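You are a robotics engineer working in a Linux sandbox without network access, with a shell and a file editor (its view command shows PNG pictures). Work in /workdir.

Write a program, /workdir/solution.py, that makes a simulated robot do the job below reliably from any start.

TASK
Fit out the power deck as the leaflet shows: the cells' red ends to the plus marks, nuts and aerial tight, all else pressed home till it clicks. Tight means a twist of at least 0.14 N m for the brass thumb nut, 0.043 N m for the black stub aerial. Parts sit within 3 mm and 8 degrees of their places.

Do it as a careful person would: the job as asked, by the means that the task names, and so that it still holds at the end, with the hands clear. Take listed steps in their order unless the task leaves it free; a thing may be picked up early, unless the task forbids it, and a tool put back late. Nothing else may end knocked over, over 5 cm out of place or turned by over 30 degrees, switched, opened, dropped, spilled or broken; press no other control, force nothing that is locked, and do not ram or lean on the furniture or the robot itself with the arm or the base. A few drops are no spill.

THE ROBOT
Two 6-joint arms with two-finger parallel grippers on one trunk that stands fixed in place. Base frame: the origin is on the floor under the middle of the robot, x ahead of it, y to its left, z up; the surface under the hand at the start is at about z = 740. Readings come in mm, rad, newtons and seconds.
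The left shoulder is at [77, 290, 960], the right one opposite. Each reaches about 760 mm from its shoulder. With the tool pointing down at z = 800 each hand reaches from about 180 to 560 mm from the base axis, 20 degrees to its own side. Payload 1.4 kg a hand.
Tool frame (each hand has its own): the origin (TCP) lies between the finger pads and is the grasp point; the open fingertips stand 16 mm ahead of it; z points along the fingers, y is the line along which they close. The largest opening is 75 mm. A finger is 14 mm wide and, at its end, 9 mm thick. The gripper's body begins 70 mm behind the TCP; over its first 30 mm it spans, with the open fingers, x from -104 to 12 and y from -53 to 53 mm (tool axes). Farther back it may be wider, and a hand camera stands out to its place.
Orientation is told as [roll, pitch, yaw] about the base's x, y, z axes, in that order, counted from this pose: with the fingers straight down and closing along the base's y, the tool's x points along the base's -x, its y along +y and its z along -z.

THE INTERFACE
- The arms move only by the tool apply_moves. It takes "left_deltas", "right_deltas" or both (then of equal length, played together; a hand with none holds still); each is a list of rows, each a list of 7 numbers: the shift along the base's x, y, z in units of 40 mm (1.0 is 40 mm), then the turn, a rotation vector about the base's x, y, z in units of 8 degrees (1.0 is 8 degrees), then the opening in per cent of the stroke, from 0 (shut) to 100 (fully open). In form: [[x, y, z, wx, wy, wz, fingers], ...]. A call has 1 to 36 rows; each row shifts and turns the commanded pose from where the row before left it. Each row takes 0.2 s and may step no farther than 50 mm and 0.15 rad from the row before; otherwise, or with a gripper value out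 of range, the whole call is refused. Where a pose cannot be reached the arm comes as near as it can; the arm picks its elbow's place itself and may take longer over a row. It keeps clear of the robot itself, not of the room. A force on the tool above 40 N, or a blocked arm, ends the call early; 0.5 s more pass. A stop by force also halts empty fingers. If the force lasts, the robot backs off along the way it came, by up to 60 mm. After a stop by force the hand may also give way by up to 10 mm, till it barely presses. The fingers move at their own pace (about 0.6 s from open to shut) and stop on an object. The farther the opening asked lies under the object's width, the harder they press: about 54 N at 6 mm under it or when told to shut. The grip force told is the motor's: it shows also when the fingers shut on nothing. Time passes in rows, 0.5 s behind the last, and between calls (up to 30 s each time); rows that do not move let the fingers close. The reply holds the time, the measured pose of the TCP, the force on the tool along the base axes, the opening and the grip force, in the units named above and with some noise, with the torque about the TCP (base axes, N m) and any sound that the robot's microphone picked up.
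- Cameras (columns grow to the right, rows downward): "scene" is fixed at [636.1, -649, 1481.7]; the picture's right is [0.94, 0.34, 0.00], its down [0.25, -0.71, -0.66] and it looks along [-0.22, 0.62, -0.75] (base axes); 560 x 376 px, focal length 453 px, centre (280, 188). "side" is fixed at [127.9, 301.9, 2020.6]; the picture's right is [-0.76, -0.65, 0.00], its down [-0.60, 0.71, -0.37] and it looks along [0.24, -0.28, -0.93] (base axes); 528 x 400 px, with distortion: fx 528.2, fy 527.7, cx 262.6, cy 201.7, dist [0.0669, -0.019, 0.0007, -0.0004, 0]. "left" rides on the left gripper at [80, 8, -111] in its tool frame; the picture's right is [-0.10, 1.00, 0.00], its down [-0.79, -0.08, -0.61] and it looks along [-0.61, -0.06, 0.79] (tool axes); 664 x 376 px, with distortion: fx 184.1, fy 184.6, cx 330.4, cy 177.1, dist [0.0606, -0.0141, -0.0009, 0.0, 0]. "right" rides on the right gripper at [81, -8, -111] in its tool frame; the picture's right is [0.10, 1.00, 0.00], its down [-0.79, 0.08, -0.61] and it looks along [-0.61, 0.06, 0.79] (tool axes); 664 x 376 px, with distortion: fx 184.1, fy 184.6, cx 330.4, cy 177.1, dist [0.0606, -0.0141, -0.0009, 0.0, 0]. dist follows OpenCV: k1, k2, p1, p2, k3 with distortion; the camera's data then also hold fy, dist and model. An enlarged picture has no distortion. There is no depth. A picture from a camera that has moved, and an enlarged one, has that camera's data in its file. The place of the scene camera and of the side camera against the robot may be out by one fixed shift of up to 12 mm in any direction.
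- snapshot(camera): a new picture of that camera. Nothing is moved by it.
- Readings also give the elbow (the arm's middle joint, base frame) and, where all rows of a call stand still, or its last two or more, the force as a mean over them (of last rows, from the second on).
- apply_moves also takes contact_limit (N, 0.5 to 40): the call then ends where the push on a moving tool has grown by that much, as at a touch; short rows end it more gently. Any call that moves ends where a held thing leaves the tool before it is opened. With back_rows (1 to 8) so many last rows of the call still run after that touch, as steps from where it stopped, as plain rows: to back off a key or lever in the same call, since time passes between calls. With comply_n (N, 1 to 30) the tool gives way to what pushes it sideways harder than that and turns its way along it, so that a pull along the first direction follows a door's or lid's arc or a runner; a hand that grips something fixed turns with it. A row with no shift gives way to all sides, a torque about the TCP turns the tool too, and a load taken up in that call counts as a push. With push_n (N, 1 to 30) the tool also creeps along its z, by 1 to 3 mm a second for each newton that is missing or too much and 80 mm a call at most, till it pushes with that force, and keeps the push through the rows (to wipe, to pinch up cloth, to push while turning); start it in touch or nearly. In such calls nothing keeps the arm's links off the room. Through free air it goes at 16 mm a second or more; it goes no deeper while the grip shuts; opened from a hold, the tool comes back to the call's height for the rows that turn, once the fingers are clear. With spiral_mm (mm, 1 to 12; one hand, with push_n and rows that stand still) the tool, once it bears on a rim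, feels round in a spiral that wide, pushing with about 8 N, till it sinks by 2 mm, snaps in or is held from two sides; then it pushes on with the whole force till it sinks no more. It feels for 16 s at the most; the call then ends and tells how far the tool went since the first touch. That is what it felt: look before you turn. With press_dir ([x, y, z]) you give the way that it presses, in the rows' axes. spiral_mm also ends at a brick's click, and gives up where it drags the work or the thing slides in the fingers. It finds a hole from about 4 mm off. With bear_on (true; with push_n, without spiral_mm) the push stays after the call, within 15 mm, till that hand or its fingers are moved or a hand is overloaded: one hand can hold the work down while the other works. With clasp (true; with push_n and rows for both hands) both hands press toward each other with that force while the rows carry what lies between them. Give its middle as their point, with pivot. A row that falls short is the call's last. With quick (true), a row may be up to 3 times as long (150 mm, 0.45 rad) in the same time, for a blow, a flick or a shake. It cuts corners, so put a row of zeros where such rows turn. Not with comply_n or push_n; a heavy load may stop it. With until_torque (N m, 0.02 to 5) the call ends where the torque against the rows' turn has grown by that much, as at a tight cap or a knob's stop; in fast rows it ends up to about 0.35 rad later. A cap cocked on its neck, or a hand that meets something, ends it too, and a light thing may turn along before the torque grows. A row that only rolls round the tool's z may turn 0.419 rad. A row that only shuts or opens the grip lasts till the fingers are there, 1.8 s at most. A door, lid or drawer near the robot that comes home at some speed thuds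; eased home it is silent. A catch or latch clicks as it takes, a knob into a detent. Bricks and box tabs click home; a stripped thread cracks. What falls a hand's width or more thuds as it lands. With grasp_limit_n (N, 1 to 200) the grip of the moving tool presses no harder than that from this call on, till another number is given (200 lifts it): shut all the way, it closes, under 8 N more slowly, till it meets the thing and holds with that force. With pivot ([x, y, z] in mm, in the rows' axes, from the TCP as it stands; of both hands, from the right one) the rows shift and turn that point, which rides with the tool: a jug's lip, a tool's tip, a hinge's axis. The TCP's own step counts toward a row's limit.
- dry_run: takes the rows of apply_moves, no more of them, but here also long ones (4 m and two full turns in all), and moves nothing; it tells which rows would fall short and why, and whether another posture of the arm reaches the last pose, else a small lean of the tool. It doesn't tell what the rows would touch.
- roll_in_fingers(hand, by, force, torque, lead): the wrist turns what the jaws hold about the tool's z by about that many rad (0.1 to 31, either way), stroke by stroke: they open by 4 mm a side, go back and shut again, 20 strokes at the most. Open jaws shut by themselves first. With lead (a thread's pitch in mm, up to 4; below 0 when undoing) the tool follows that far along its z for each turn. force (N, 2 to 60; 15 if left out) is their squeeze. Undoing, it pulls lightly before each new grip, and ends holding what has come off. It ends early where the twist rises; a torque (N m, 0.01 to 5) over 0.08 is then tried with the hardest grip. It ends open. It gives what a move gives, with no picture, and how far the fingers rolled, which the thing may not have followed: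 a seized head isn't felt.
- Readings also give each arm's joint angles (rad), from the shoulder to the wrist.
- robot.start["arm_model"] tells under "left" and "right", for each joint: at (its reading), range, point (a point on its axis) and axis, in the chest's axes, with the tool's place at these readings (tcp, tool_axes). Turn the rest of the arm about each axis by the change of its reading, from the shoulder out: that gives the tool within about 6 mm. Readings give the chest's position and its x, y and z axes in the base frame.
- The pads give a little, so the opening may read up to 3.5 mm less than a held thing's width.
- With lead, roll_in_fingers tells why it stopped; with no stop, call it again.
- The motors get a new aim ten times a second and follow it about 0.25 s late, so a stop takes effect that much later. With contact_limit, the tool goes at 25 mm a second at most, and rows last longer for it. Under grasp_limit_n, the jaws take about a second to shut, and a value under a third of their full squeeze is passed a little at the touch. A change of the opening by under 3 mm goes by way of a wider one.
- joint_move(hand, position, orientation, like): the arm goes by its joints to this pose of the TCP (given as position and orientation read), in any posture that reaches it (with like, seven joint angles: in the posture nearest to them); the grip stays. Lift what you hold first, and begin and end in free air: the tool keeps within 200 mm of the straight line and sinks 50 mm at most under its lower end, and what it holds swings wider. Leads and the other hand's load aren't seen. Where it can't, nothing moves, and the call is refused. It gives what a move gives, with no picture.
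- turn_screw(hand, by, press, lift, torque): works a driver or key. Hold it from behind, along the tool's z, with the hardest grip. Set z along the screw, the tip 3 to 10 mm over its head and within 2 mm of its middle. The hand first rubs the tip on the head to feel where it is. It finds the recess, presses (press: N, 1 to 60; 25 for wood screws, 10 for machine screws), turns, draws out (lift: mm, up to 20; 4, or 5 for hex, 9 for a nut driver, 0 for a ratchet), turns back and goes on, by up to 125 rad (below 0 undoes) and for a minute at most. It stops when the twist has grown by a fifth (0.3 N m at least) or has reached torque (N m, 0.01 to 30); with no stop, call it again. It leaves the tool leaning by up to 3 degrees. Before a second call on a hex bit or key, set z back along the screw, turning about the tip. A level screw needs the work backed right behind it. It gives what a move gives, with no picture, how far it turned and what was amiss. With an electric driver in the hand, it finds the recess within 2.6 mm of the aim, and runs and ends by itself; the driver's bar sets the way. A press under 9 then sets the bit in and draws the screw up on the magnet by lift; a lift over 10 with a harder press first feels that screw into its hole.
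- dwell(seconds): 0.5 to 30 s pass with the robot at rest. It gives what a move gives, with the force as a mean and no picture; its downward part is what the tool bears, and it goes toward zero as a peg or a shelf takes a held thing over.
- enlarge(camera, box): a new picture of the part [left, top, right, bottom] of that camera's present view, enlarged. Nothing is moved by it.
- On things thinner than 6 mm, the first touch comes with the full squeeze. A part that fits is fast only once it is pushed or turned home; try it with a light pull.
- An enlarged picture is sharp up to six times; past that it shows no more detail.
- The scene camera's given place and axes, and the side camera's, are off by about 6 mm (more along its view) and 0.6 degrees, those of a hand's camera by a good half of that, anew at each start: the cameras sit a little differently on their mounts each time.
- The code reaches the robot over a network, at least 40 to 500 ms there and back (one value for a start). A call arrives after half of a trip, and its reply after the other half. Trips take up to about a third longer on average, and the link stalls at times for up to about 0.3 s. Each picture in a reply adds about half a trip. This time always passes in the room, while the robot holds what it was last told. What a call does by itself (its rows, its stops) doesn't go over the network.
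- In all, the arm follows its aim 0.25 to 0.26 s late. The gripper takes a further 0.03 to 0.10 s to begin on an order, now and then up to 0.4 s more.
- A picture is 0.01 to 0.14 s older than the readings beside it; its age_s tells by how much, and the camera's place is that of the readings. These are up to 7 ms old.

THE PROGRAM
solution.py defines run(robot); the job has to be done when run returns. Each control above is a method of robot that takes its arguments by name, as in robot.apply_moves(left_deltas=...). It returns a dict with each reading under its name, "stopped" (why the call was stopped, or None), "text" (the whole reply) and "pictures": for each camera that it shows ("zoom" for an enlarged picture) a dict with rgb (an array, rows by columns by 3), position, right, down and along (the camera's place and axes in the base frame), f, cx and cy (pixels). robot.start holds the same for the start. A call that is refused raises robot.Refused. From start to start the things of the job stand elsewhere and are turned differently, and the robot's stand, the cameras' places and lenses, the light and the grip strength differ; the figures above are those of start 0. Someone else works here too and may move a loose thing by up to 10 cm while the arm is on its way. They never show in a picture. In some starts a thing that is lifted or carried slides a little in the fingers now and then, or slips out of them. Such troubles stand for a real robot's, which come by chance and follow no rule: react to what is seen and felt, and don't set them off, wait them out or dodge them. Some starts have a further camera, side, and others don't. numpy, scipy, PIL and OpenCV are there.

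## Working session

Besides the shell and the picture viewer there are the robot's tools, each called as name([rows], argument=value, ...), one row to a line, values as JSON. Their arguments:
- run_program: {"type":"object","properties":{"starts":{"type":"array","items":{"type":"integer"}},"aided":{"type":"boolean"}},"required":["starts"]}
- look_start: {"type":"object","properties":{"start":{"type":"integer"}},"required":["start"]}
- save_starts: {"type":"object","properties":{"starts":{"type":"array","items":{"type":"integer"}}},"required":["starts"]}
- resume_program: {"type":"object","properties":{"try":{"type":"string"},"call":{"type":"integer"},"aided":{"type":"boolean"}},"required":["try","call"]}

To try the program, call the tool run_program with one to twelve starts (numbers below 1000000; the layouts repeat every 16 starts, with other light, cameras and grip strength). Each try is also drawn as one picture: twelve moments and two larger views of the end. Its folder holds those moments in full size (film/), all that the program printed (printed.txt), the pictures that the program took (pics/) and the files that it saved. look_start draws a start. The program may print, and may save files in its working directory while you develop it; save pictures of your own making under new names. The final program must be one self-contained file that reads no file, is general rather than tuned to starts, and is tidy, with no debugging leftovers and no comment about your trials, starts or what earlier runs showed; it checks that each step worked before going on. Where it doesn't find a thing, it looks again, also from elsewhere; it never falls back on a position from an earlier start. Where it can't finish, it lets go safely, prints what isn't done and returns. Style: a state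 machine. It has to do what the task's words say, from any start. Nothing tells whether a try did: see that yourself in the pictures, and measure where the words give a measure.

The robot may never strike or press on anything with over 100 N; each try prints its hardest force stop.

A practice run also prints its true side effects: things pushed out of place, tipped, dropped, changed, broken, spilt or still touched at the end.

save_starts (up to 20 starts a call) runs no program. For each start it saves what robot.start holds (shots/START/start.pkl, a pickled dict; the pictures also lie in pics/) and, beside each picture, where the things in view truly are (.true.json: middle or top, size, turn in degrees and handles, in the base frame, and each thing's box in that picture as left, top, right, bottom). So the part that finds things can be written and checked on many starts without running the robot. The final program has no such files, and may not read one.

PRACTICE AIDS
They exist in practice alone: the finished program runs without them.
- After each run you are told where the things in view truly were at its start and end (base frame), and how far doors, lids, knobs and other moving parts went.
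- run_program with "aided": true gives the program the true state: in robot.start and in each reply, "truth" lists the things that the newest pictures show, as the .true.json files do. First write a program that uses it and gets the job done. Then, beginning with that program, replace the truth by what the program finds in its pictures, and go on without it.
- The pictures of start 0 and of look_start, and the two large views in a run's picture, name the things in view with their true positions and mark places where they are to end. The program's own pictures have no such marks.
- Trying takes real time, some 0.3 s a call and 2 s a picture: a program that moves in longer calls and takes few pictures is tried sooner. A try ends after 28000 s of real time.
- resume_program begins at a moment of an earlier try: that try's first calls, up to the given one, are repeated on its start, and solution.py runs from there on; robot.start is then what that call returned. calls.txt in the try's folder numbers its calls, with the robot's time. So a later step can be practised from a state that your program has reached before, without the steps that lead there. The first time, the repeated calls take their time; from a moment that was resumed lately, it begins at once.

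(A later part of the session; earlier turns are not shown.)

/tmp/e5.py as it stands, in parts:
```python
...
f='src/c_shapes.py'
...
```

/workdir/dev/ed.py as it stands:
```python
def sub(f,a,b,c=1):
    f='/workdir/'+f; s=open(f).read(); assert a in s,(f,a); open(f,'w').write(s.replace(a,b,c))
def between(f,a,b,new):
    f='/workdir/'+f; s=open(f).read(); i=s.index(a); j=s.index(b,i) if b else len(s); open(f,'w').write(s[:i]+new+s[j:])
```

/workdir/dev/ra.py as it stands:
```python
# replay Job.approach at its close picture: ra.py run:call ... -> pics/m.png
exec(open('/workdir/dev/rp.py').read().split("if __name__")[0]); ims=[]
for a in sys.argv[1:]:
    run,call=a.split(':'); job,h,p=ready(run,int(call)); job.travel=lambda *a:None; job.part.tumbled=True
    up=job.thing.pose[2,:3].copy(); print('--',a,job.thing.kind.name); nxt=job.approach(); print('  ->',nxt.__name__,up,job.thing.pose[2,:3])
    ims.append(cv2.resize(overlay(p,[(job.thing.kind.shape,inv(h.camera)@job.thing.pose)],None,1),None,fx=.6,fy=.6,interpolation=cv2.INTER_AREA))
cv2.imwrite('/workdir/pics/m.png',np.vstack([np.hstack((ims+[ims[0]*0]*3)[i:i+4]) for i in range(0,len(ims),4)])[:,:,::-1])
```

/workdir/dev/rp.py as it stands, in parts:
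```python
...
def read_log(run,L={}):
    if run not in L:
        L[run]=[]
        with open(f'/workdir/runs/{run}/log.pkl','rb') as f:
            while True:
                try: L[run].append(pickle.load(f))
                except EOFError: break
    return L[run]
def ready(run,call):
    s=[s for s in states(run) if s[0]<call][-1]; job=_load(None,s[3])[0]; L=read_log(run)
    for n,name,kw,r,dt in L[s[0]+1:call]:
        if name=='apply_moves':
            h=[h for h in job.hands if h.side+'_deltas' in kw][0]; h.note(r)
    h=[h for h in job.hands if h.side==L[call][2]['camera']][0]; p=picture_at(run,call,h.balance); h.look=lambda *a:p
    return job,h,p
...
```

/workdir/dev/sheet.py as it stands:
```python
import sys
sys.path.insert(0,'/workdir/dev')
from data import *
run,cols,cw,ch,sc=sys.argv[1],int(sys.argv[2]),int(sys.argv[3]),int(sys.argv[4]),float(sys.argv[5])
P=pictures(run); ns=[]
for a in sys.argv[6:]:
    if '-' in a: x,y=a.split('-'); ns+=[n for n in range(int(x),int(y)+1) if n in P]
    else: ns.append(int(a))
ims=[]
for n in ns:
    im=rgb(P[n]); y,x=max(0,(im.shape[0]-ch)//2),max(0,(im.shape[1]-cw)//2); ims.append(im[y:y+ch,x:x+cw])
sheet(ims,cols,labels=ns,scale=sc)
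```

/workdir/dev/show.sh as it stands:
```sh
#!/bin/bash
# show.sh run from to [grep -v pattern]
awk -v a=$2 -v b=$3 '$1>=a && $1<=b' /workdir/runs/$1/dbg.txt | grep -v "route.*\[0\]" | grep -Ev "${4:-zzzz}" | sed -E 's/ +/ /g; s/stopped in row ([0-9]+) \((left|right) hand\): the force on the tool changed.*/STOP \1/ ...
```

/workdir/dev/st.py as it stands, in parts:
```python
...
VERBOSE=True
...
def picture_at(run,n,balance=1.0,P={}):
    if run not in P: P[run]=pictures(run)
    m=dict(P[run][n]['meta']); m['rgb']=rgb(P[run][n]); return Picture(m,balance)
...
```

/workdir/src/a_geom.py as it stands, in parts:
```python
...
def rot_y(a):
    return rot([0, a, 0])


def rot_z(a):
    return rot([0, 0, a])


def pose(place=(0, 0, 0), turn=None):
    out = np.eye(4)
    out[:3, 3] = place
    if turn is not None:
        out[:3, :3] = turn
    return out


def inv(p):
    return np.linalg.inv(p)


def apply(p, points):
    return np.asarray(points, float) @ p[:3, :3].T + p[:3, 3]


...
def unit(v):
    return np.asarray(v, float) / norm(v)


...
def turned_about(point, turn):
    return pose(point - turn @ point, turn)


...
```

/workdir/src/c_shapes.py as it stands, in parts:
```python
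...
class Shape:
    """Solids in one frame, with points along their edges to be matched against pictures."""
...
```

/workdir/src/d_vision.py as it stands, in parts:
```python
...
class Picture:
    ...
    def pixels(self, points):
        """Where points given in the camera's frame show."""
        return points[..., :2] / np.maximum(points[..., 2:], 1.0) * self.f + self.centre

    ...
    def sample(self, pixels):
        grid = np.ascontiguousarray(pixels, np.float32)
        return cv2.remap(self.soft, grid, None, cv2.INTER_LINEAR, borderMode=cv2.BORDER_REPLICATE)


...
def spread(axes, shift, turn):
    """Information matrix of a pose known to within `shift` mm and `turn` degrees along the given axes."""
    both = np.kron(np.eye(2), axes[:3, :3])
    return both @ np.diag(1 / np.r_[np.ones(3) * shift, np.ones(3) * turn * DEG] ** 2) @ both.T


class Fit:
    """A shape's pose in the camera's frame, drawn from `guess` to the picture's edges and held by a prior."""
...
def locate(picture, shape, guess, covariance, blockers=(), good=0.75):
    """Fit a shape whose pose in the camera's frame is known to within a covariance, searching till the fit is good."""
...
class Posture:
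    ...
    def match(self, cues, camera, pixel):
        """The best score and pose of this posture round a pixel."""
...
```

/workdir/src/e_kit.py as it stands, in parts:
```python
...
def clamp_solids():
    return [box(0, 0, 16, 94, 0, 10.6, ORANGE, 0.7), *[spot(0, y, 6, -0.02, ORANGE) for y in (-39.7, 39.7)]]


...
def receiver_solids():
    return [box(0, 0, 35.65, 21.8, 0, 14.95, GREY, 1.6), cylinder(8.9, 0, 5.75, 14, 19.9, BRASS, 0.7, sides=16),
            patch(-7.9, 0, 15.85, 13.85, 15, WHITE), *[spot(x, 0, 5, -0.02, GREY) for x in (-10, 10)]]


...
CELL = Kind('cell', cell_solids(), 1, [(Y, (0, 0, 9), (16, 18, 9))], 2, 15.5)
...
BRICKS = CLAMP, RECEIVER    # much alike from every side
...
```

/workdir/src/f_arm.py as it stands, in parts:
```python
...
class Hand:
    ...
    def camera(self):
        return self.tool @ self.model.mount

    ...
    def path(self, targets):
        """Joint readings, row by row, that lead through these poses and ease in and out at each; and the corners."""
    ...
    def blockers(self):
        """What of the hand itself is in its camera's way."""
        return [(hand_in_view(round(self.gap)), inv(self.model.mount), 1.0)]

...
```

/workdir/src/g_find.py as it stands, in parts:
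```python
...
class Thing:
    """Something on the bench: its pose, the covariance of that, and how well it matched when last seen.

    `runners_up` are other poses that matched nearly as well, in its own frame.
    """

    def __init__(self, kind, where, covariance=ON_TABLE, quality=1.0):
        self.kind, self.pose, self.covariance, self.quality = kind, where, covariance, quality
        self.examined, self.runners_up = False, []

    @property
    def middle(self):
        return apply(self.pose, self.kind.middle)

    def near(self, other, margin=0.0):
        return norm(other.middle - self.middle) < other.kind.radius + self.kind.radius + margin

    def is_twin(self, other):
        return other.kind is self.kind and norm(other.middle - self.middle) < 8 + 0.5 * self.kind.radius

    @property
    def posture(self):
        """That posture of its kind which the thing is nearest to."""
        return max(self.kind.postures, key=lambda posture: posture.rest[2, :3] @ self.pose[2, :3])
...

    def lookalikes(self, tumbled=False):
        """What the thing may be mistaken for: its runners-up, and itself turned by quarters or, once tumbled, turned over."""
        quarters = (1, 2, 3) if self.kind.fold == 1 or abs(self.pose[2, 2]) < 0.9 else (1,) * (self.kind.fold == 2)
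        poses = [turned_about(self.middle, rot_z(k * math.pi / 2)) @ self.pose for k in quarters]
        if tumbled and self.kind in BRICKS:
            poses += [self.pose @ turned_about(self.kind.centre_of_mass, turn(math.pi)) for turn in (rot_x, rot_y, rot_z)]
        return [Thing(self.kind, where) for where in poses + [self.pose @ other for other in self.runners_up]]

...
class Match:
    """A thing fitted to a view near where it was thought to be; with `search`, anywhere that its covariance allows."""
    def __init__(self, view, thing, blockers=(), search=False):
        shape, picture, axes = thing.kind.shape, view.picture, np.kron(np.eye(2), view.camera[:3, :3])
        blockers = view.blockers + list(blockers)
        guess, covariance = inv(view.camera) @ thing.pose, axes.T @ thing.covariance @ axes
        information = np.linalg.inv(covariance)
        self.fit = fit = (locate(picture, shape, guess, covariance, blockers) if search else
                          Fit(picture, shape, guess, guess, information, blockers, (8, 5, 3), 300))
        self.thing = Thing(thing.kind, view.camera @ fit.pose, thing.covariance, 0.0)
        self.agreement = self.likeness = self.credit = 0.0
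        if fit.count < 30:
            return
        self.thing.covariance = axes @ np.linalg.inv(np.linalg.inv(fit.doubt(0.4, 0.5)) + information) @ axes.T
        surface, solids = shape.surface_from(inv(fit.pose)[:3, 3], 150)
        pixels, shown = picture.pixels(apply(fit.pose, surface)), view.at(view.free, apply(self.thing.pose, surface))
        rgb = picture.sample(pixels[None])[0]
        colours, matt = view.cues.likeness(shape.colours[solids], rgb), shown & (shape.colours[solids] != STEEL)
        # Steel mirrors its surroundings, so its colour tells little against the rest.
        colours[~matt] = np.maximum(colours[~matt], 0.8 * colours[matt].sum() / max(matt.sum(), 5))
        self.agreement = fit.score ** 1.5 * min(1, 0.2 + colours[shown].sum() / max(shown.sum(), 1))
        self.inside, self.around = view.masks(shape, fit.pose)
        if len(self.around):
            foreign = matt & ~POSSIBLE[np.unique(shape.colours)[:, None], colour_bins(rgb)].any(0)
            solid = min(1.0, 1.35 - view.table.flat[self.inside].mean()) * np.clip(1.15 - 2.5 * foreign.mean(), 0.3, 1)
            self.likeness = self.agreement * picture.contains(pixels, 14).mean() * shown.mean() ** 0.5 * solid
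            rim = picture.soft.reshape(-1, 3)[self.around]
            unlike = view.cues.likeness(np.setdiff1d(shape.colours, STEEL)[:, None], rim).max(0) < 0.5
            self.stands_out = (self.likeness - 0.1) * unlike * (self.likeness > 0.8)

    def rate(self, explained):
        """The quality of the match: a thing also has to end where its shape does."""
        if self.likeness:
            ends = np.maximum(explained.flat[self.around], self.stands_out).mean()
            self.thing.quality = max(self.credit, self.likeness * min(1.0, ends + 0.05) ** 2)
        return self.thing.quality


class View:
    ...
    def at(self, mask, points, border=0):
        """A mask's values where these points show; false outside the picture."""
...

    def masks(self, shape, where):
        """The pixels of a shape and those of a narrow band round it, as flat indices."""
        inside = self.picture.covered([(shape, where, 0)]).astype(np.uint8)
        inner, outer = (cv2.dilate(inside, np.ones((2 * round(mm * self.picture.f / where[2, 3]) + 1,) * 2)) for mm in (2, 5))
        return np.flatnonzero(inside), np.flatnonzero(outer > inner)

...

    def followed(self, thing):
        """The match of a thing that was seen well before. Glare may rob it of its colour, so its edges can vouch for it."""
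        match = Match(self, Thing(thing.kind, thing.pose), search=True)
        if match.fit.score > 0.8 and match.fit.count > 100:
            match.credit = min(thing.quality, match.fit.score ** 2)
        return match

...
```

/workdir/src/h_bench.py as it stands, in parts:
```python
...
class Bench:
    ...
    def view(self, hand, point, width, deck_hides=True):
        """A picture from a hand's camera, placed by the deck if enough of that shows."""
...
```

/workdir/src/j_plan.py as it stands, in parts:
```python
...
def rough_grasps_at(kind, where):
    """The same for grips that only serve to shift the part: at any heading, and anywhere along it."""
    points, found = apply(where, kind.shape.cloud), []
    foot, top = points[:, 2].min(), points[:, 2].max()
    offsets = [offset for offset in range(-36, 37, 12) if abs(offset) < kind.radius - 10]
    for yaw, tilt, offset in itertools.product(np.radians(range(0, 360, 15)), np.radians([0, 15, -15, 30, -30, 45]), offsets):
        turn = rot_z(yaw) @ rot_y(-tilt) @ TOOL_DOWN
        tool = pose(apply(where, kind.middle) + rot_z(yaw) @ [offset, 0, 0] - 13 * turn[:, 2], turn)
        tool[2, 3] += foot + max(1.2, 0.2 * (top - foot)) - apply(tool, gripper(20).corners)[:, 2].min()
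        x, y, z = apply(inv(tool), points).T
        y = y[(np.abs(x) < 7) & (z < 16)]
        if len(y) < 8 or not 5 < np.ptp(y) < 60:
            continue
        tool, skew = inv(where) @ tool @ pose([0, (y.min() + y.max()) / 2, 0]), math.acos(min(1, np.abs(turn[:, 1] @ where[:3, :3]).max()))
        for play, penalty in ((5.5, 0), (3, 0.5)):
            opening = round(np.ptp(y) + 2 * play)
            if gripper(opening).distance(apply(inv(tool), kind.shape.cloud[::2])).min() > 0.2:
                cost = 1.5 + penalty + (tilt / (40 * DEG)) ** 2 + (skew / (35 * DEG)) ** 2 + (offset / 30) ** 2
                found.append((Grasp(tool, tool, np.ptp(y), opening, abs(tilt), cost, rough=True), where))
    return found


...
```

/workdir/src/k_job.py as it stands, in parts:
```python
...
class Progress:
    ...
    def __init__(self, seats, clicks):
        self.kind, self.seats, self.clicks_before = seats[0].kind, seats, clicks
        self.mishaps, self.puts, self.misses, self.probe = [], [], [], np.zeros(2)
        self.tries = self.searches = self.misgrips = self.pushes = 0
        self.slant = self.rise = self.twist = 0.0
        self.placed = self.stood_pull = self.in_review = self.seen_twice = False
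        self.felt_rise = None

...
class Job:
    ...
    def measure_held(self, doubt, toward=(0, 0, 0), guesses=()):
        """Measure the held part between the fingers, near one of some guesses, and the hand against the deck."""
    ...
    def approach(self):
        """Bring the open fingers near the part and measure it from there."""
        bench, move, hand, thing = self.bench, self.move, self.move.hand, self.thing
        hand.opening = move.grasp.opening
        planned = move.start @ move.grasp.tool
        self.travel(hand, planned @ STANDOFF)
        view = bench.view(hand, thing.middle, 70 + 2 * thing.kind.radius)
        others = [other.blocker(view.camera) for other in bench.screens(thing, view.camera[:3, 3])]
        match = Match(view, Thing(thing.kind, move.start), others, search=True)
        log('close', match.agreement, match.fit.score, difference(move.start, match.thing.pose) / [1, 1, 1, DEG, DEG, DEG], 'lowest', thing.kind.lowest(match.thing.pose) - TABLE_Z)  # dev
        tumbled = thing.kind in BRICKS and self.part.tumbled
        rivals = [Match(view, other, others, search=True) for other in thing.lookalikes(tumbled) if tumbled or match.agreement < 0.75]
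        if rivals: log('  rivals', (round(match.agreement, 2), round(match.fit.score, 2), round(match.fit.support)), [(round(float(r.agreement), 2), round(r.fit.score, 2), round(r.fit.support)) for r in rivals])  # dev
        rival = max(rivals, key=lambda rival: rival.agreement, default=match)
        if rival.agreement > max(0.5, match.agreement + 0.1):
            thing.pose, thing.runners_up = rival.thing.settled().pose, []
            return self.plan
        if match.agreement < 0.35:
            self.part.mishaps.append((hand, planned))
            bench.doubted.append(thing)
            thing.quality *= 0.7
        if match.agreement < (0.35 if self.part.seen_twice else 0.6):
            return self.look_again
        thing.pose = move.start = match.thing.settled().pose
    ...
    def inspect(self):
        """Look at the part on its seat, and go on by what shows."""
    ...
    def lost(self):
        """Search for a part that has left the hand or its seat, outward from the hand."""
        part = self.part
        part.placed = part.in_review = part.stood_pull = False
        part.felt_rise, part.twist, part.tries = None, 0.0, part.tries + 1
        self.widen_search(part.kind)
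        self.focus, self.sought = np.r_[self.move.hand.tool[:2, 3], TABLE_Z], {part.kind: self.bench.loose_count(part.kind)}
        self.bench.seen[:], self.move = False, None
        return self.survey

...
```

View /workdir/pics/m.png

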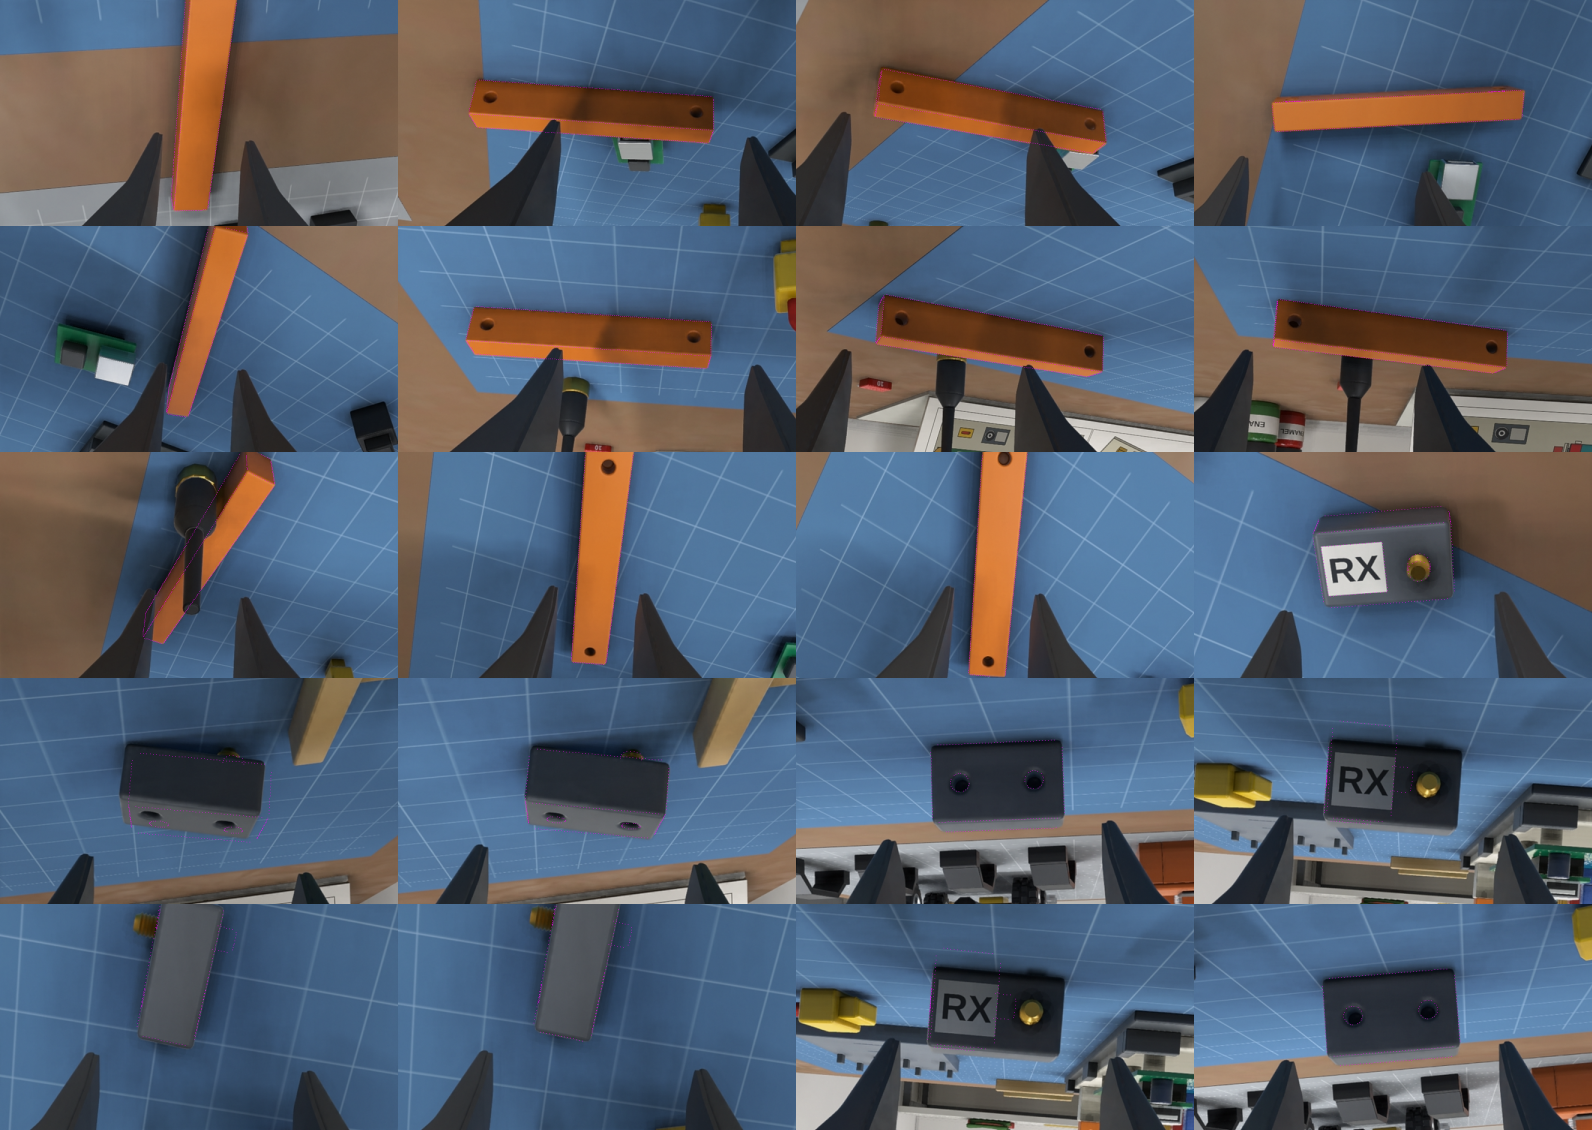

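```bash
cd /workdir; export OPENBLAS_NUM_THREADS=1; cat > /tmp/t.py <<'EOF'
exec(open('/workdir/dev/rp.py').read().split("if __name__")[0]); VERBOSE=False; ims=[]
for call,flip in ((486,1),(500,1),(514,1),(548,1),(675,1),(1239,0),(1267,0),(1206,0)):
    job,h,p=ready('025_start447',call); job.travel=lambda *a:None; job.part.tumbled=True; job.approach(); t=job.thing
    W=inv(h.camera)@(t.pose@turned_about(t.kind.centre_of_mass,rot_y(math.pi)) if flip else t.pose)
    S=Shape(t.kind.shape.solids[:-2],0.8); f=Fit(p,S,W,W,spread(W,3,4),h.blockers(),(8,5,3)); W=f.pose
    for c in ([(0,-39.7),(0,39.7)] if flip else [(-10,0),(10,0)]):
        g=np.mgrid[-6:6:120j,-6:6:120j]; P=np.stack([c[0]+g[1],c[1]+g[0],0*g[0]],-1)
        im=p.sample(p.pixels(apply(W,P))); im=(im*min(3,200/im.max())).astype(np.uint8); im=cv2.resize(im,None,fx=1.5,fy=1.5)
        for r in (2,3): cv2.circle(im,(90,90),int(r*15),(0,255,0),1)
        ims.append(im)
cv2.imwrite('/workdir/pics/m.png',np.vstack([np.hstack(ims[i:i+8]) for i in (0,8)])[:,:,::-1])
EOF
python3 /tmp/t.py
```

```text
(no output)
```

View /workdir/pics/m.png

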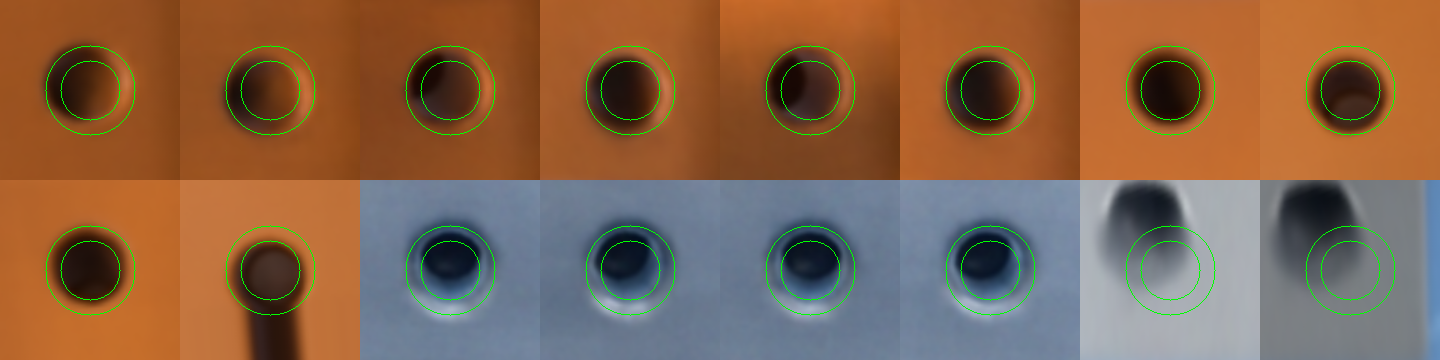

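```bash
cd /workdir; export OPENBLAS_NUM_THREADS=1; sed -i 's/spot(0, y, 6, -0.02, ORANGE)/spot(0, y, 5, -0.02, ORANGE, 1.5)/; s/spot(x, 0, 5, -0.02, GREY)/spot(x, 0, 5, -0.02, GREY)/' src/e_kit.py; python3 dev/ra.py $(for c in 409 426 439 465 486 500 514 528 548 675 ; do echo 025_start447:$c; done) | grep rivals | cut -c1-200; sed -i 's/spot(0, y, 5, -0.02/spot(0, y, 4.6, -0.02/' src/e_kit.py; echo; python3 dev/ra.py $(for c in 409 426 439 465 486 500 514 528 548 675 ; do echo 025_start447:$c; done) | grep rivals | cut -c1-200
```

```text
  rivals (np.float64(0.96), 1.0, 177) [(0.11, 0.46, 14), (0.73, 0.83, 154), (0.74, 0.84, 155), (0.96, 1.0, 177)]
  rivals (np.float64(0.82), 0.99, 187) [(0.13, 0.74, 64), (0.74, 0.94, 201), (0.04, 0.33, -5), (0.74, 0.94, 201), (0.76, 0.93, 200), (0.84, 0.99, 187)]
  rivals (np.float64(0.8), 0.93, 164) [(0.16, 0.6, 53), (0.8, 0.94, 192), (0.14, 0.57, 49), (0.8, 0.95, 194), (0.83, 0.96, 205), (0.81, 0.93, 164)]
  rivals (np.float64(0.88), 0.99, 182) [(0.08, 0.45, 13), (0.85, 0.97, 171), (0.08, 0.43, 7), (0.85, 0.97, 171), (0.87, 0.97, 169), (0.89, 0.99, 182), (0.52, 0.79, 94)]
  rivals (np.float64(0.94), 1.0, 191) [(0.18, 0.58, 40), (0.87, 0.94, 205), (0.14, 0.51, 21), (0.87, 0.94, 205), (0.87, 0.94, 207), (0.95, 1.0, 191), (0.61, 0.77, 114)]
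  rivals (np.float64(0.67), 0.99, 193) [(0.14, 0.49, 16), (0.63, 0.96, 216), (0.15, 0.72, 62), (0.62, 0.96, 216), (0.63, 0.97, 223), (0.67, 0.99, 193), (0.43, 0.74, 115)]
  rivals (np.float64(0.61), 1.0, 202) [(0.11, 0.67, 45), (0.56, 0.97, 225), (0.11, 0.67, 24), (0.56, 0.97, 225), (0.58, 0.97, 227), (0.62, 1.0, 202)]
  rivals (np.float64(0.74), 0.92, 116) [(0.13, 0.56, 58), (0.59, 0.82, 105), (0.15, 0.64, 74), (0.59, 0.83, 106), (0.59, 0.82, 105), (0.73, 0.92, 116), (0.38, 0.67, 55)]
  rivals (np.float64(0.92), 1.0, 146) [(0.22, 0.78, 124), (0.92, 1.0, 182), (0.91, 1.0, 182), (0.92, 1.0, 146)]
  rivals (np.float64(0.72), 1.0, 138) [(0.18, 0.75, 92), (0.73, 1.0, 200), (0.7, 1.0, 165), (0.72, 1.0, 138), (0.13, 0.76, 75)]

  rivals (np.float64(0.96), 1.0, 177) [(0.13, 0.51, 22), (0.75, 0.84, 156), (0.75, 0.84, 156), (0.96, 1.0, 177)]
  rivals (np.float64(0.82), 0.99, 187) [(0.15, 0.63, 72), (0.72, 0.92, 193), (0.12, 0.55, 47), (0.72, 0.92, 193), (0.74, 0.92, 192), (0.84, 0.99, 187)]
  rivals (np.float64(0.8), 0.93, 164) [(0.16, 0.6, 54), (0.79, 0.94, 194), (0.14, 0.57, 48), (0.79, 0.94, 194), (0.79, 0.92, 190), (0.81, 0.93, 164)]
  rivals (np.float64(0.88), 0.99, 182) [(0.08, 0.44, 11), (0.85, 0.97, 171), (0.08, 0.44, 8), (0.73, 0.88, 167), (0.87, 0.97, 170), (0.89, 0.99, 182), (0.52, 0.79, 94)]
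  rivals (np.float64(0.94), 1.0, 191) [(0.19, 0.63, 54), (0.85, 0.94, 199), (0.15, 0.49, 20), (0.85, 0.94, 199), (0.85, 0.93, 196), (0.95, 1.0, 191), (0.61, 0.77, 114)]
  rivals (np.float64(0.67), 0.99, 193) [(0.12, 0.5, 33), (0.6, 0.93, 206), (0.15, 0.71, 59), (0.6, 0.93, 206), (0.6, 0.93, 206), (0.67, 0.99, 193), (0.41, 0.73, 110)]
  rivals (np.float64(0.61), 1.0, 202) [(0.11, 0.66, 44), (0.54, 0.94, 214), (0.11, 0.64, 20), (0.54, 0.94, 214), (0.55, 0.94, 211), (0.62, 1.0, 202)]
  rivals (np.float64(0.74), 0.92, 116) [(0.13, 0.55, 55), (0.59, 0.83, 105), (0.15, 0.64, 74), (0.59, 0.83, 105), (0.59, 0.83, 105), (0.73, 0.92, 116), (0.38, 0.67, 55)]
  rivals (np.float64(0.92), 1.0, 146) [(0.19, 0.7, 103), (0.9, 0.99, 207), (0.91, 1.0, 210), (0.92, 1.0, 146)]
  rivals (np.float64(0.72), 1.0, 138) [(0.2, 0.68, 76), (0.72, 1.0, 165), (0.7, 1.0, 165), (0.72, 1.0, 138), (0.15, 0.82, 110)]
```

```bash
cd /workdir; export OPENBLAS_NUM_THREADS=1; sed -i 's/spot(0, y, 4.6, -0.02/spot(0, y, 5, -0.02/' src/e_kit.py; cat > /tmp/t.py <<'EOF'
exec(open('/workdir/dev/rp.py').read().split("if __name__")[0]); VERBOSE=False; cv2.setNumThreads(1)
runs=sorted(os.path.basename(r) for r in glob.glob('/workdir/runs/025_*'))[int(sys.argv[1])::2]; n=0
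for run in runs:
    D=open(f'/workdir/runs/{run}/dbg.txt').read().split('\n')
    for call in [int(l.split()[0]) for l in D if ' rivals ' in l]:
        job,h,p=ready(run,call); job.travel=lambda *a:None; job.part.tumbled=False; R=[]
        if job.thing.kind in BRICKS and run.endswith('447'): continue
        log=lambda *a: R.append(a) if a[0]=='  rivals' else None
        name=job.thing.kind.name; job.approach(); n+=1
        if not R: continue
        _,m,rs=R[0]; merit=lambda r:r[0]*max(1,r[2]); o=max(rs,key=lambda r:r[0]); w=max(rs,key=merit)
        old=o if o[0]>max(.5,m[0]+.1) else None; new=w if merit(w)>1.12*merit(m) and w[0]>.45 else None
        if old or new: print(run,call,name,'SAME' if old==new else 'DIFF',tuple(map(float,m)),'old',old,'new',new,flush=True)
    read_log.__defaults__[0].clear(); picture_at.__defaults__[1].clear()
print(n)
EOF
(python3 /tmp/t.py 0 > /tmp/o0 2>&1 &); python3 /tmp/t.py 1; sleep 15; cat /tmp/o0
```

```text
025_start410 496 driver SAME (0.42, 0.63, 74.0) old (0.73, 0.9, 116) new (0.73, 0.9, 116)
35
025_start412 377 cell DIFF (0.51, 0.91, 171.0) old None new (0.51, 0.97, 207)
025_start412 708 driver DIFF (0.52, 0.73, 67.0) old None new (0.58, 0.76, 74)
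025_start447 1097 relay DIFF (0.59, 0.7, 42.0) old None new (0.68, 0.78, 53)
025_start447 1099 relay DIFF (0.52, 0.64, 37.0) old None new (0.58, 0.7, 47)
```

```bash
sleep 45; cat /tmp/o0; cd /workdir; W=200 dev/show.sh 025_start412 372 400 'route|push|stroke'; W=200 dev/show.sh 025_start412 706 725 'route|push|stroke'
```

```text
025_start412 377 cell DIFF (0.51, 0.91, 171.0) old None new (0.51, 0.97, 207)
025_start412 708 driver DIFF (0.52, 0.73, 67.0) old None new (0.58, 0.76, 74)
025_start447 1097 relay DIFF (0.59, 0.7, 42.0) old None new (0.68, 0.78, 53)
025_start447 1099 relay DIFF (0.52, 0.64, 37.0) old None new (0.58, 0.7, 47)
54
372 sight left score 0.78 1067 [ 0.61 -0.44 -0.61] [ 0.04 -0.03 0.03]
372 result thumb nut 0.67 [ 0.2 0. -0.35] [-1. -0.75 -0.28] True
373 sight left score 0.83 672 [ 0.26 -0.69 0.18] [ 0.07 -0.27 -0.17]
373 board 0.9 1411 [-0.03 -0.14 0.4 -0.08 -0.06 0. ] [0. 0.08]
373 == choose t 847.8 cpu 123
375 sight left score 0.00 0 [0. 0. 0.] [0. 0. 0.]
375 observe left [296.14 170.45 0.49] [('relay', 0.96), ('arming link', 0.82), ('cell', 0.56)]
375 plan cell left tilt 41.25 cost 4.01 seat None width 18.0 [ 8.93 0. 18.77] 0.3 rank 0 up [ 0. -0. 1.] 
377 sight left score 0.00 0 [0. 0. 0.] [0. 0. 0.]
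377 close 0.51 0.91 [-0.18 -0.01 -1.69 -0.23 0.65 -0.26] lowest -1.64
377 rivals [np.float64(0.13), np.float64(0.51), np.float64(0.12)]
377 == choose t 863.0 cpu 132
379 sight left score 0.00 0 [0. 0. 0.] [0. 0. 0.]
379 observe left [ 0.54 242.03 1.45] [('cell', 0.99), ('aerial', 0.91), ('blue fuse', 0.87)]
379 plan cell left tilt 0.0 cost 0.06 seat [-66. -17. 4.3] width 18.0 [-0. 0. 22.] 0.3 rank None up [ 0. -0. 1.] 
381 sight left score 0.00 0 [0. 0. 0.] [0. 0. 0.]
381 close 0.82 0.99 [-0.26 0.24 -1.07 0.35 0.06 -0.26] lowest -0.57
386 pick miss [-1.47 2.3 -5.34] touch False True gap 29.1 [-0.3 0.2 1.5]
388 == choose t 887.3 cpu 136
390 sight left score 0.00 0 [0. 0. 0.] [0. 0. 0.]
390 observe left [ 0.78 241.23 -0.32] [('cell', 1.0), ('aerial', 0.91), ('blue fuse', 0.9)]
390 plan cell left tilt 15.0 cost 1.74 seat [-66. -17. 4.3] width 18.0 [ 2.33 0. 22.19] 0.3 rank None up [0. 0. 1.] 
392 sight left score 0.00 0 [0. 0. 0.] [0. 0. 0.]
392 close 0.79 0.97 [-1.14 -0.55 -1.5 0.21 0.47 -0.23] lowest -1.38
708 sight right score 0.90 696 [-0.93 0.74 -0.23] [ 0.01 -0.03 -0.4 ]
708 close 0.52 0.73 [-0.11 1.9 0.55 7.2 2.3 0.43] lowest -0.51
708 rivals [np.float64(0.29), np.float64(0.39), np.float64(0.3), np.float64(0.58)]
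708 == choose t 1625.5 cpu 403
710 sight right score 0.91 1396 [-0.86 0.3 -1.49] [-0.13 -0.33 -0.08]
710 observe right [ 112.81 -119.85 -0.55] [('driver', 0.66)]
710 plan driver left tilt 97.5 cost 4.98 seat None width 13.9 [14.48 -0. 9.59] 0.3 rank 1 up [ 1. -0. -0.] 
713 sight left score 0.00 0 [0. 0. 0.] [0. 0. 0.]
713 close 0.76 0.83 [ 0.28 -1.28 0.18 3.66 1.93 -0.54] lowest -0.58
723 pick miss [ 0.85 -0.96 1.55] touch True True gap 20.5 [ 1.62 -1.01 0.32]
725 == choose t 1667.7 cpu 412
```

```bash
cd /workdir; export OPENBLAS_NUM_THREADS=1; python3 dev/ra.py 025_start412:377 025_start412:433 025_start412:381 025_start412:392 2>&1| cut -c1-200; grep -n "close" runs/025_start412/dbg.txt | sed -n 4,9p; python3 dev/sheet.py 025_start412 4 400 226 1 375 377 427 431 2>&1 | tail -1; cp pics/m.png pics/m2.png; python3 dev/ra.py 025_start412:377 >/dev/null
```

```text
-- 025_start412:377 cell
close 0.5095742432675018 0.9131216297183943 [-0.18 -0.01 -1.69 -0.23  0.65 -0.26] lowest -1.6356250645014825
  rivals (np.float64(0.51), 0.91, 171) [(0.13, 0.68, 53), (0.51, 0.97, 207), (0.12, 0.62, 68)]
  -> look_again [ 0. -0.  1.] [ 0. -0.  1.]
-- 025_start412:433 cell
close 0.5045131057684601 0.9688217919264851 [ 0.44 -0.49 -2.22 -0.31  0.27 -0.17] lowest -2.0877019862122097
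  rivals (np.float64(0.5), 0.97, 208) [(0.14, 0.71, 61), (0.51, 0.92, 173), (0.15, 0.72, 68)]
  -> pick [-0.  0.  1.] [0. 0. 1.]
-- 025_start412:381 cell
close 0.823083330280021 0.9875699192044748 [-0.26  0.24 -1.07  0.35  0.06 -0.26] lowest -0.5700971257400624
  -> pick [ 0. -0.  1.] [-0.  0.  1.]
-- 025_start412:392 cell
close 0.7876125888203767 0.9707287933094384 [-1.14 -0.55 -1.5   0.21  0.47 -0.23] lowest -1.3807314281966683
  -> pick [0. 0. 1.] [0. 0. 1.]
275:377 close 0.51 0.91 [-0.18 -0.01 -1.69 -0.23  0.65 -0.26] lowest -1.64
284:381 close 0.82 0.99 [-0.26  0.24 -1.07  0.35  0.06 -0.26] lowest -0.57
293:392 close 0.79 0.97 [-1.14 -0.55 -1.5   0.21  0.47 -0.23] lowest -1.38
320:429 close 0.48 0.94 [ 3.29 -0.89 -0.68 -0.02  0.11 -0.24] lowest -0.3
329:433 close 0.5 0.97 [ 0.44 -0.49 -2.22 -0.31  0.27 -0.17] lowest -2.09
343:453 close 0.77 0.95 [-0.53  0.95 -1.14 -0.44 -0.5  -0.15] lowest -1.02
```

View /workdir/pics/m2.png

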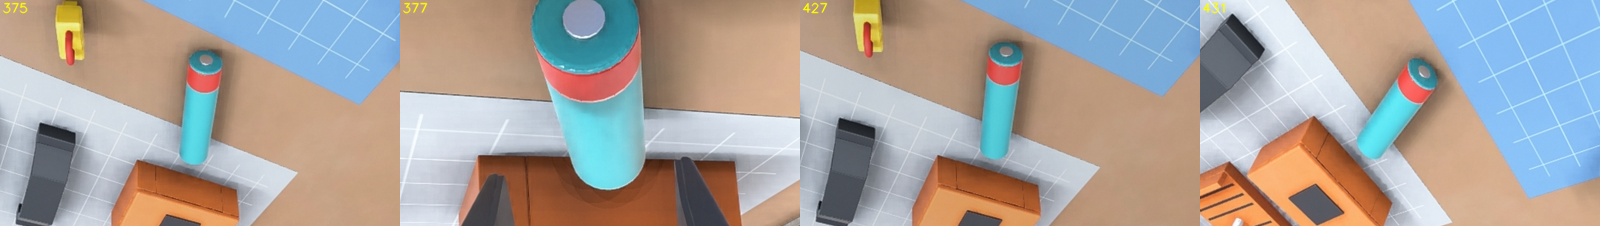

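```bash
cd /workdir; export OPENBLAS_NUM_THREADS=1; cat > /tmp/e4.py <<'EOF'
exec(open('/workdir/dev/ed.py').read())
sub('src/g_find.py', """        self.fit = fit = (locate(picture, shape, guess, covariance, blockers) if search else
                          Fit(picture, shape, guess, guess, information, blockers, (8, 5, 3), 300))
        self.thing = Thing(thing.kind, view.camera @ fit.pose, thing.covariance, 0.0)
""", """        fit = (locate(picture, shape, guess, covariance, blockers) if search else
               Fit(picture, shape, guess, guess, information, blockers, (8, 5, 3), 300))
        if thing.kind is CELL and view.is_reversed(view.camera @ fit.pose):
            guess = fit.pose @ pose(turn=rot_z(math.pi))
            fit = Fit(picture, shape, guess, guess, information, blockers, (8, 5, 3), 300)
        self.fit, self.thing = fit, Thing(thing.kind, view.camera @ fit.pose, thing.covariance, 0.0)
""")
sub('src/g_find.py', """    def masks(self, shape, where):
""", """    def is_reversed(self, cell):
        \"\"\"Whether a cell at this pose is redder at its minus end, which shows however pale the light makes it.\"\"\"
        facing = unit((apply(inv(cell), self.camera[:3, 3]) - CELL.middle) * [0, 1, 1])
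        ends = apply(cell, CELL.middle + 9 * facing + np.outer([1, -1], range(22, 29))[..., None] * [1, 0, 0])
        rgb = self.picture.sample(self.picture.pixels(apply(inv(self.camera), ends)))
        plus, minus = ((rgb[..., 0] - rgb[..., 1]) / (rgb.sum(2) + 1) * self.at(self.free, ends)).mean(1)
        if globals().get('POL') is not None: POL.append((round(float(plus), 2), round(float(minus), 2)))  # dev
        return minus > plus + 0.15

    def masks(self, shape, where):
""")
sub('src/g_find.py', """    def rate(self, explained):
""", """    @property
    def merit(self):
        return self.agreement * max(1, self.fit.support)

    def rate(self, explained):
""")
sub('src/k_job.py', """        rival = max(rivals, key=lambda rival: rival.agreement, default=match)
        if rival.agreement > max(0.5, match.agreement + 0.1):
""", """        rival = max(rivals, key=lambda rival: rival.merit, default=match)
        if rival.merit > 1.12 * match.merit and (rival.fit.score > 0.85 if tumbled else rival.agreement > max(0.5, match.agreement + 0.1)):
""")
sub('src/k_job.py', "self.in_review = self.seen_twice = False\n        self.felt_rise", "self.in_review = self.seen_twice = self.tumbled = False\n        self.felt_rise")
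sub('src/k_job.py', """        part.placed = part.in_review = part.stood_pull = False
        part.felt_rise, part.twist, part.tries = None, 0.0, part.tries + 1
""", """        part.placed = part.in_review = part.stood_pull = False
        part.felt_rise, part.twist, part.tries, part.tumbled = None, 0.0, part.tries + 1, True
""")
sub('src/j_plan.py', """        y = y[(np.abs(x) < 7) & (z < 16)]
        if len(y) < 8 or not 5 < np.ptp(y) < 60:
""", """        y, wider = (y[(np.abs(x) < half) & (z < 16)] for half in (7, 12))
        if len(y) < 8 or not 5 < np.ptp(y) < 60 or np.ptp(wider) > np.ptp(y) + 8:
""")
EOF
python3 /tmp/e4.py; cat > /tmp/t.py <<'EOF'
# polarity readings in all close, held and seated views of cells
exec(open('/workdir/dev/rp.py').read().split("if __name__")[0]); VERBOSE=False; cv2.setNumThreads(1)
runs=sorted(os.path.basename(r) for r in glob.glob('/workdir/runs/025_*'))[int(sys.argv[1])::2]
for run in runs:
    D=open(f'/workdir/runs/{run}/dbg.txt').read().split('\n'); kind=None; out=[]
    for l in D:
        w=l.split()
        if len(w)>2 and w[1]=='plan': kind=w[2]
        if kind=='cell' and len(w)>2 and w[1] in ('close','held','result'):
            job,h,p=ready(run,int(w[0])); job.travel=lambda *a:None; job.part.tumbled=False; POL=[]
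            if w[1]=='close': job.approach()
            elif w[1]=='held':
                if not h.held: continue
                job.measure_held(2)
            else: job.inspect()
            out.append((w[1][0],*POL[0]))
    print(run,' '.join('%s%.2f/%.2f'%o for o in out),flush=True)
    read_log.__defaults__[0].clear(); picture_at.__defaults__[1].clear()
EOF
(python3 /tmp/t.py 0 > /tmp/o0 2>&1 &); python3 /tmp/t.py 1; sleep 20; cat /tmp/o0
```

```text
025_start410 c0.47/-0.29 h0.42/-0.30 h0.41/-0.30 r0.48/-0.28 c0.44/-0.24 h0.54/-0.17 h0.53/-0.17 r0.51/-0.21
025_start430 c0.37/-0.29 h0.43/-0.29 h0.49/-0.29 h0.48/-0.29 r0.50/-0.28 c0.43/-0.20 h0.52/-0.16 h0.52/-0.16 r0.53/-0.22
025_start459 c0.33/-0.28 h0.49/-0.30 h0.50/-0.30 h0.49/-0.30 r0.51/-0.28 c0.50/-0.26 h0.48/-0.23 c0.46/-0.28 h0.45/-0.31 h0.44/-0.30 h0.42/-0.30 r0.50/-0.30
025_start484 c0.40/-0.19 c0.50/-0.24 h0.56/-0.20 c0.47/-0.28 h0.49/-0.30 h0.48/-0.30 h0.48/-0.30 r0.51/-0.28 c0.19/-0.10 c0.41/-0.19 h0.17/-0.14 c0.45/-0.28 h0.45/-0.31 h0.43/-0.30 h0.43/-0.30 r0.49/-0.29
025_start499 c0.23/-0.28 h0.47/-0.29 h0.50/-0.30 h0.48/-0.29 r0.51/-0.29 c0.42/-0.27 h0.44/-0.30 h0.41/-0.30 r0.50/-0.29
025_start506 c0.47/-0.29 h0.47/-0.30 h0.45/-0.29 h0.45/-0.30 r0.50/-0.27 c0.45/-0.23 h0.49/-0.14 h0.49/-0.14 r0.50/-0.20
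025_start389 c0.44/-0.20 h0.38/-0.09 h0.37/-0.09 r0.47/-0.13 c0.47/-0.28 h0.42/-0.31 h0.41/-0.31 h0.40/-0.31 r0.47/-0.29
025_start412 c-0.17/0.27 c0.38/-0.28 c0.31/-0.27 h0.40/-0.30 h0.40/-0.30 h0.39/-0.29 r0.44/-0.29 c0.34/-0.19 c0.31/-0.18 h0.19/-0.17 c0.35/-0.27 h0.41/-0.30 h0.39/-0.30 r0.45/-0.28
025_start447 c0.46/-0.28 h0.45/-0.30 h0.44/-0.30 r0.50/-0.28 c0.55/-0.26 h0.57/-0.13 c0.48/-0.29 h0.44/-0.31 h0.43/-0.31 r0.48/-0.29
025_start471 c0.50/-0.25 h0.55/-0.26 c0.41/-0.29 h0.32/-0.30 h0.37/-0.31 r0.50/-0.29 c0.25/-0.30 h0.43/-0.31 h0.42/-0.31 h0.42/-0.31 r0.48/-0.29
025_start492 c0.46/-0.29 c0.44/-0.27 h0.40/-0.29 h0.39/-0.29 r0.45/-0.29 c0.38/-0.21 h0.22/-0.12 c0.38/-0.29 h0.41/-0.30 h0.41/-0.30 r0.46/-0.29
025_start503 c0.28/-0.29 h0.41/-0.30 h0.41/-0.30 r0.48/-0.29 r0.49/-0.29 c0.50/-0.26 h0.53/-0.23 c-0.10/-0.10 c0.33/-0.21 h0.40/-0.25 h0.40/-0.26 r0.45/-0.27
```

```bash
cd /workdir; export OPENBLAS_NUM_THREADS=1; cat > /tmp/e5.py <<'EOF'
exec(open('/workdir/dev/ed.py').read())
sub('src/g_find.py', """        if globals().get('POL') is not None: POL.append((round(float(plus), 2), round(float(minus), 2)))  # dev
""", "")
sub('src/k_job.py', "self.seen_twice = self.tumbled = False", "self.seen_twice = False")
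sub('src/k_job.py', "part.tries, part.tumbled = None, 0.0, part.tries + 1, True", "part.tries = None, 0.0, part.tries + 1")
between('src/k_job.py', "        tumbled = thing.kind in BRICKS", "            thing.pose, thing.runners_up = rival", """        rival = view.rival(thing, match, others)
        if rival:
""")
sub('src/g_find.py', """    def lookalikes(self, tumbled=False):
        \"\"\"What the thing may be mistaken for: its runners-up, and itself turned by quarters or, once tumbled, turned over.\"\"\"
""", """    def lookalikes(self, overturned=False):
        \"\"\"What the thing may be mistaken for: its runners-up, and itself turned by quarters or even overturned.\"\"\"
""")
sub('src/g_find.py', "        if tumbled and self.kind in BRICKS:\n", "        if overturned:\n")
sub('src/g_find.py', """    def followed(self, thing):
""", """    def rival(self, thing, match, blockers):
        \"\"\"The match of one of a thing's lookalikes, if it is clearly better than the thing's own. Bricks go by their edges.\"\"\"
        is_brick = thing.kind in BRICKS
        rivals = [Match(self, other, blockers, search=True) for other in thing.lookalikes(is_brick) if is_brick or match.agreement < 0.75]
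        if rivals: log('  rivals', [(round(float(r.agreement), 2), round(r.fit.score, 2), round(r.fit.support)) for r in [match] + rivals])  # dev
        best = max(rivals, key=lambda rival: rival.merit, default=match)
        is_clear = best.fit.score > 0.85 if is_brick else best.agreement > max(0.5, match.agreement + 0.1)
        return best if is_clear and best.merit > 1.12 * match.merit else None

    def followed(self, thing):
""")
EOF
python3 /tmp/e5.py; sed -n '/def approach/,/def pick/p' src/k_job.py | head -24; cat > /tmp/t.py <<'EOF'
exec(open('/workdir/dev/rp.py').read().split("if __name__")[0]); VERBOSE=False; cv2.setNumThreads(1)
runs=sorted(os.path.basename(r) for r in glob.glob('/workdir/runs/02[45]_*'))[int(sys.argv[1])::2]
for run in runs:
    D=open(f'/workdir/runs/{run}/dbg.txt').read().split('\n'); kind=None; out=[]
    for l in D:
        w=l.split()
        if len(w)>2 and w[1]=='plan': kind=w[2]
        if kind in ('clamp','receiver') and len(w)>2 and w[1]=='close' and not run.endswith('447'):
            try: job,h,p=ready(run,int(w[0]))
            except Exception as e: out.append('ERR'); continue
            job.travel=lambda *a:None; R=[]; log=lambda *a: R.append(a[1]) if a[0]=='  rivals' else None
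            up=job.thing.pose[2,2]; nxt=job.approach().__name__; m=[r[0]*max(1,r[2]) for r in R[0]]
            out.append('%s%s up%.0f %s>%.2f:%.2f %s'%(kind[0],w[0],up,w[2],R[0][0][0],max(m[1:])/max(m[0],1e-3),nxt))
    print(run,' | '.join(out),flush=True)
    read_log.__defaults__[0].clear(); picture_at.__defaults__[1].clear()
EOF
(python3 /tmp/t.py 0 > /tmp/o0 2>&1 &); python3 /tmp/t.py 1; sleep 25; cat /tmp/o0
```

```text
    def approach(self):
        """Bring the open fingers near the part and measure it from there."""
        bench, move, hand, thing = self.bench, self.move, self.move.hand, self.thing
        hand.opening = move.grasp.opening
        planned = move.start @ move.grasp.tool
        self.travel(hand, planned @ STANDOFF)
        view = bench.view(hand, thing.middle, 70 + 2 * thing.kind.radius)
        others = [other.blocker(view.camera) for other in bench.screens(thing, view.camera[:3, 3])]
        match = Match(view, Thing(thing.kind, move.start), others, search=True)
        log('close', match.agreement, match.fit.score, difference(move.start, match.thing.pose) / [1, 1, 1, DEG, DEG, DEG], 'lowest', thing.kind.lowest(match.thing.pose) - TABLE_Z)  # dev
        rival = view.rival(thing, match, others)
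        if rival:
            thing.pose, thing.runners_up = rival.thing.settled().pose, []
            return self.plan
        if match.agreement < 0.35:
            self.part.mishaps.append((hand, planned))
            bench.doubted.append(thing)
            thing.quality *= 0.7
        if match.agreement < (0.35 if self.part.seen_twice else 0.6):
            return self.look_again
        thing.pose = move.start = match.thing.settled().pose
        thing.runners_up = []
        if self.seat_at(thing.pose) and self.part.pushes < 3:
            move.seat, move.goal = self.seat_at(thing.pose)
Traceback (most recent call last):
  File "/tmp/t.py", line 12, in <module>
    up=job.thing.pose[2,2]; nxt=job.approach().__name__; m=[r[0]*max(1,r[2]) for r in R[0]]
                                ~~~~~~~~~~~~^^
  File "/workdir/src/k_job.py", line 346, in approach
    if match.agreement < (0.35 if self.part.seen_twice else 0.6):
                                  ^^^^^^^^^^^^^^^^^^^^
AttributeError: 'Progress' object has no attribute 'seen_twice'
Traceback (most recent call last):
  File "/tmp/t.py", line 12, in <module>
    up=job.thing.pose[2,2]; nxt=job.approach().__name__; m=[r[0]*max(1,r[2]) for r in R[0]]
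                                ~~~~~~~~~~~~^^
  File "/workdir/src/k_job.py", line 346, in approach
    if match.agreement < (0.35 if self.part.seen_twice else 0.6):
                                  ^^^^^^^^^^^^^^^^^^^^
AttributeError: 'Progress' object has no attribute 'seen_twice'
```

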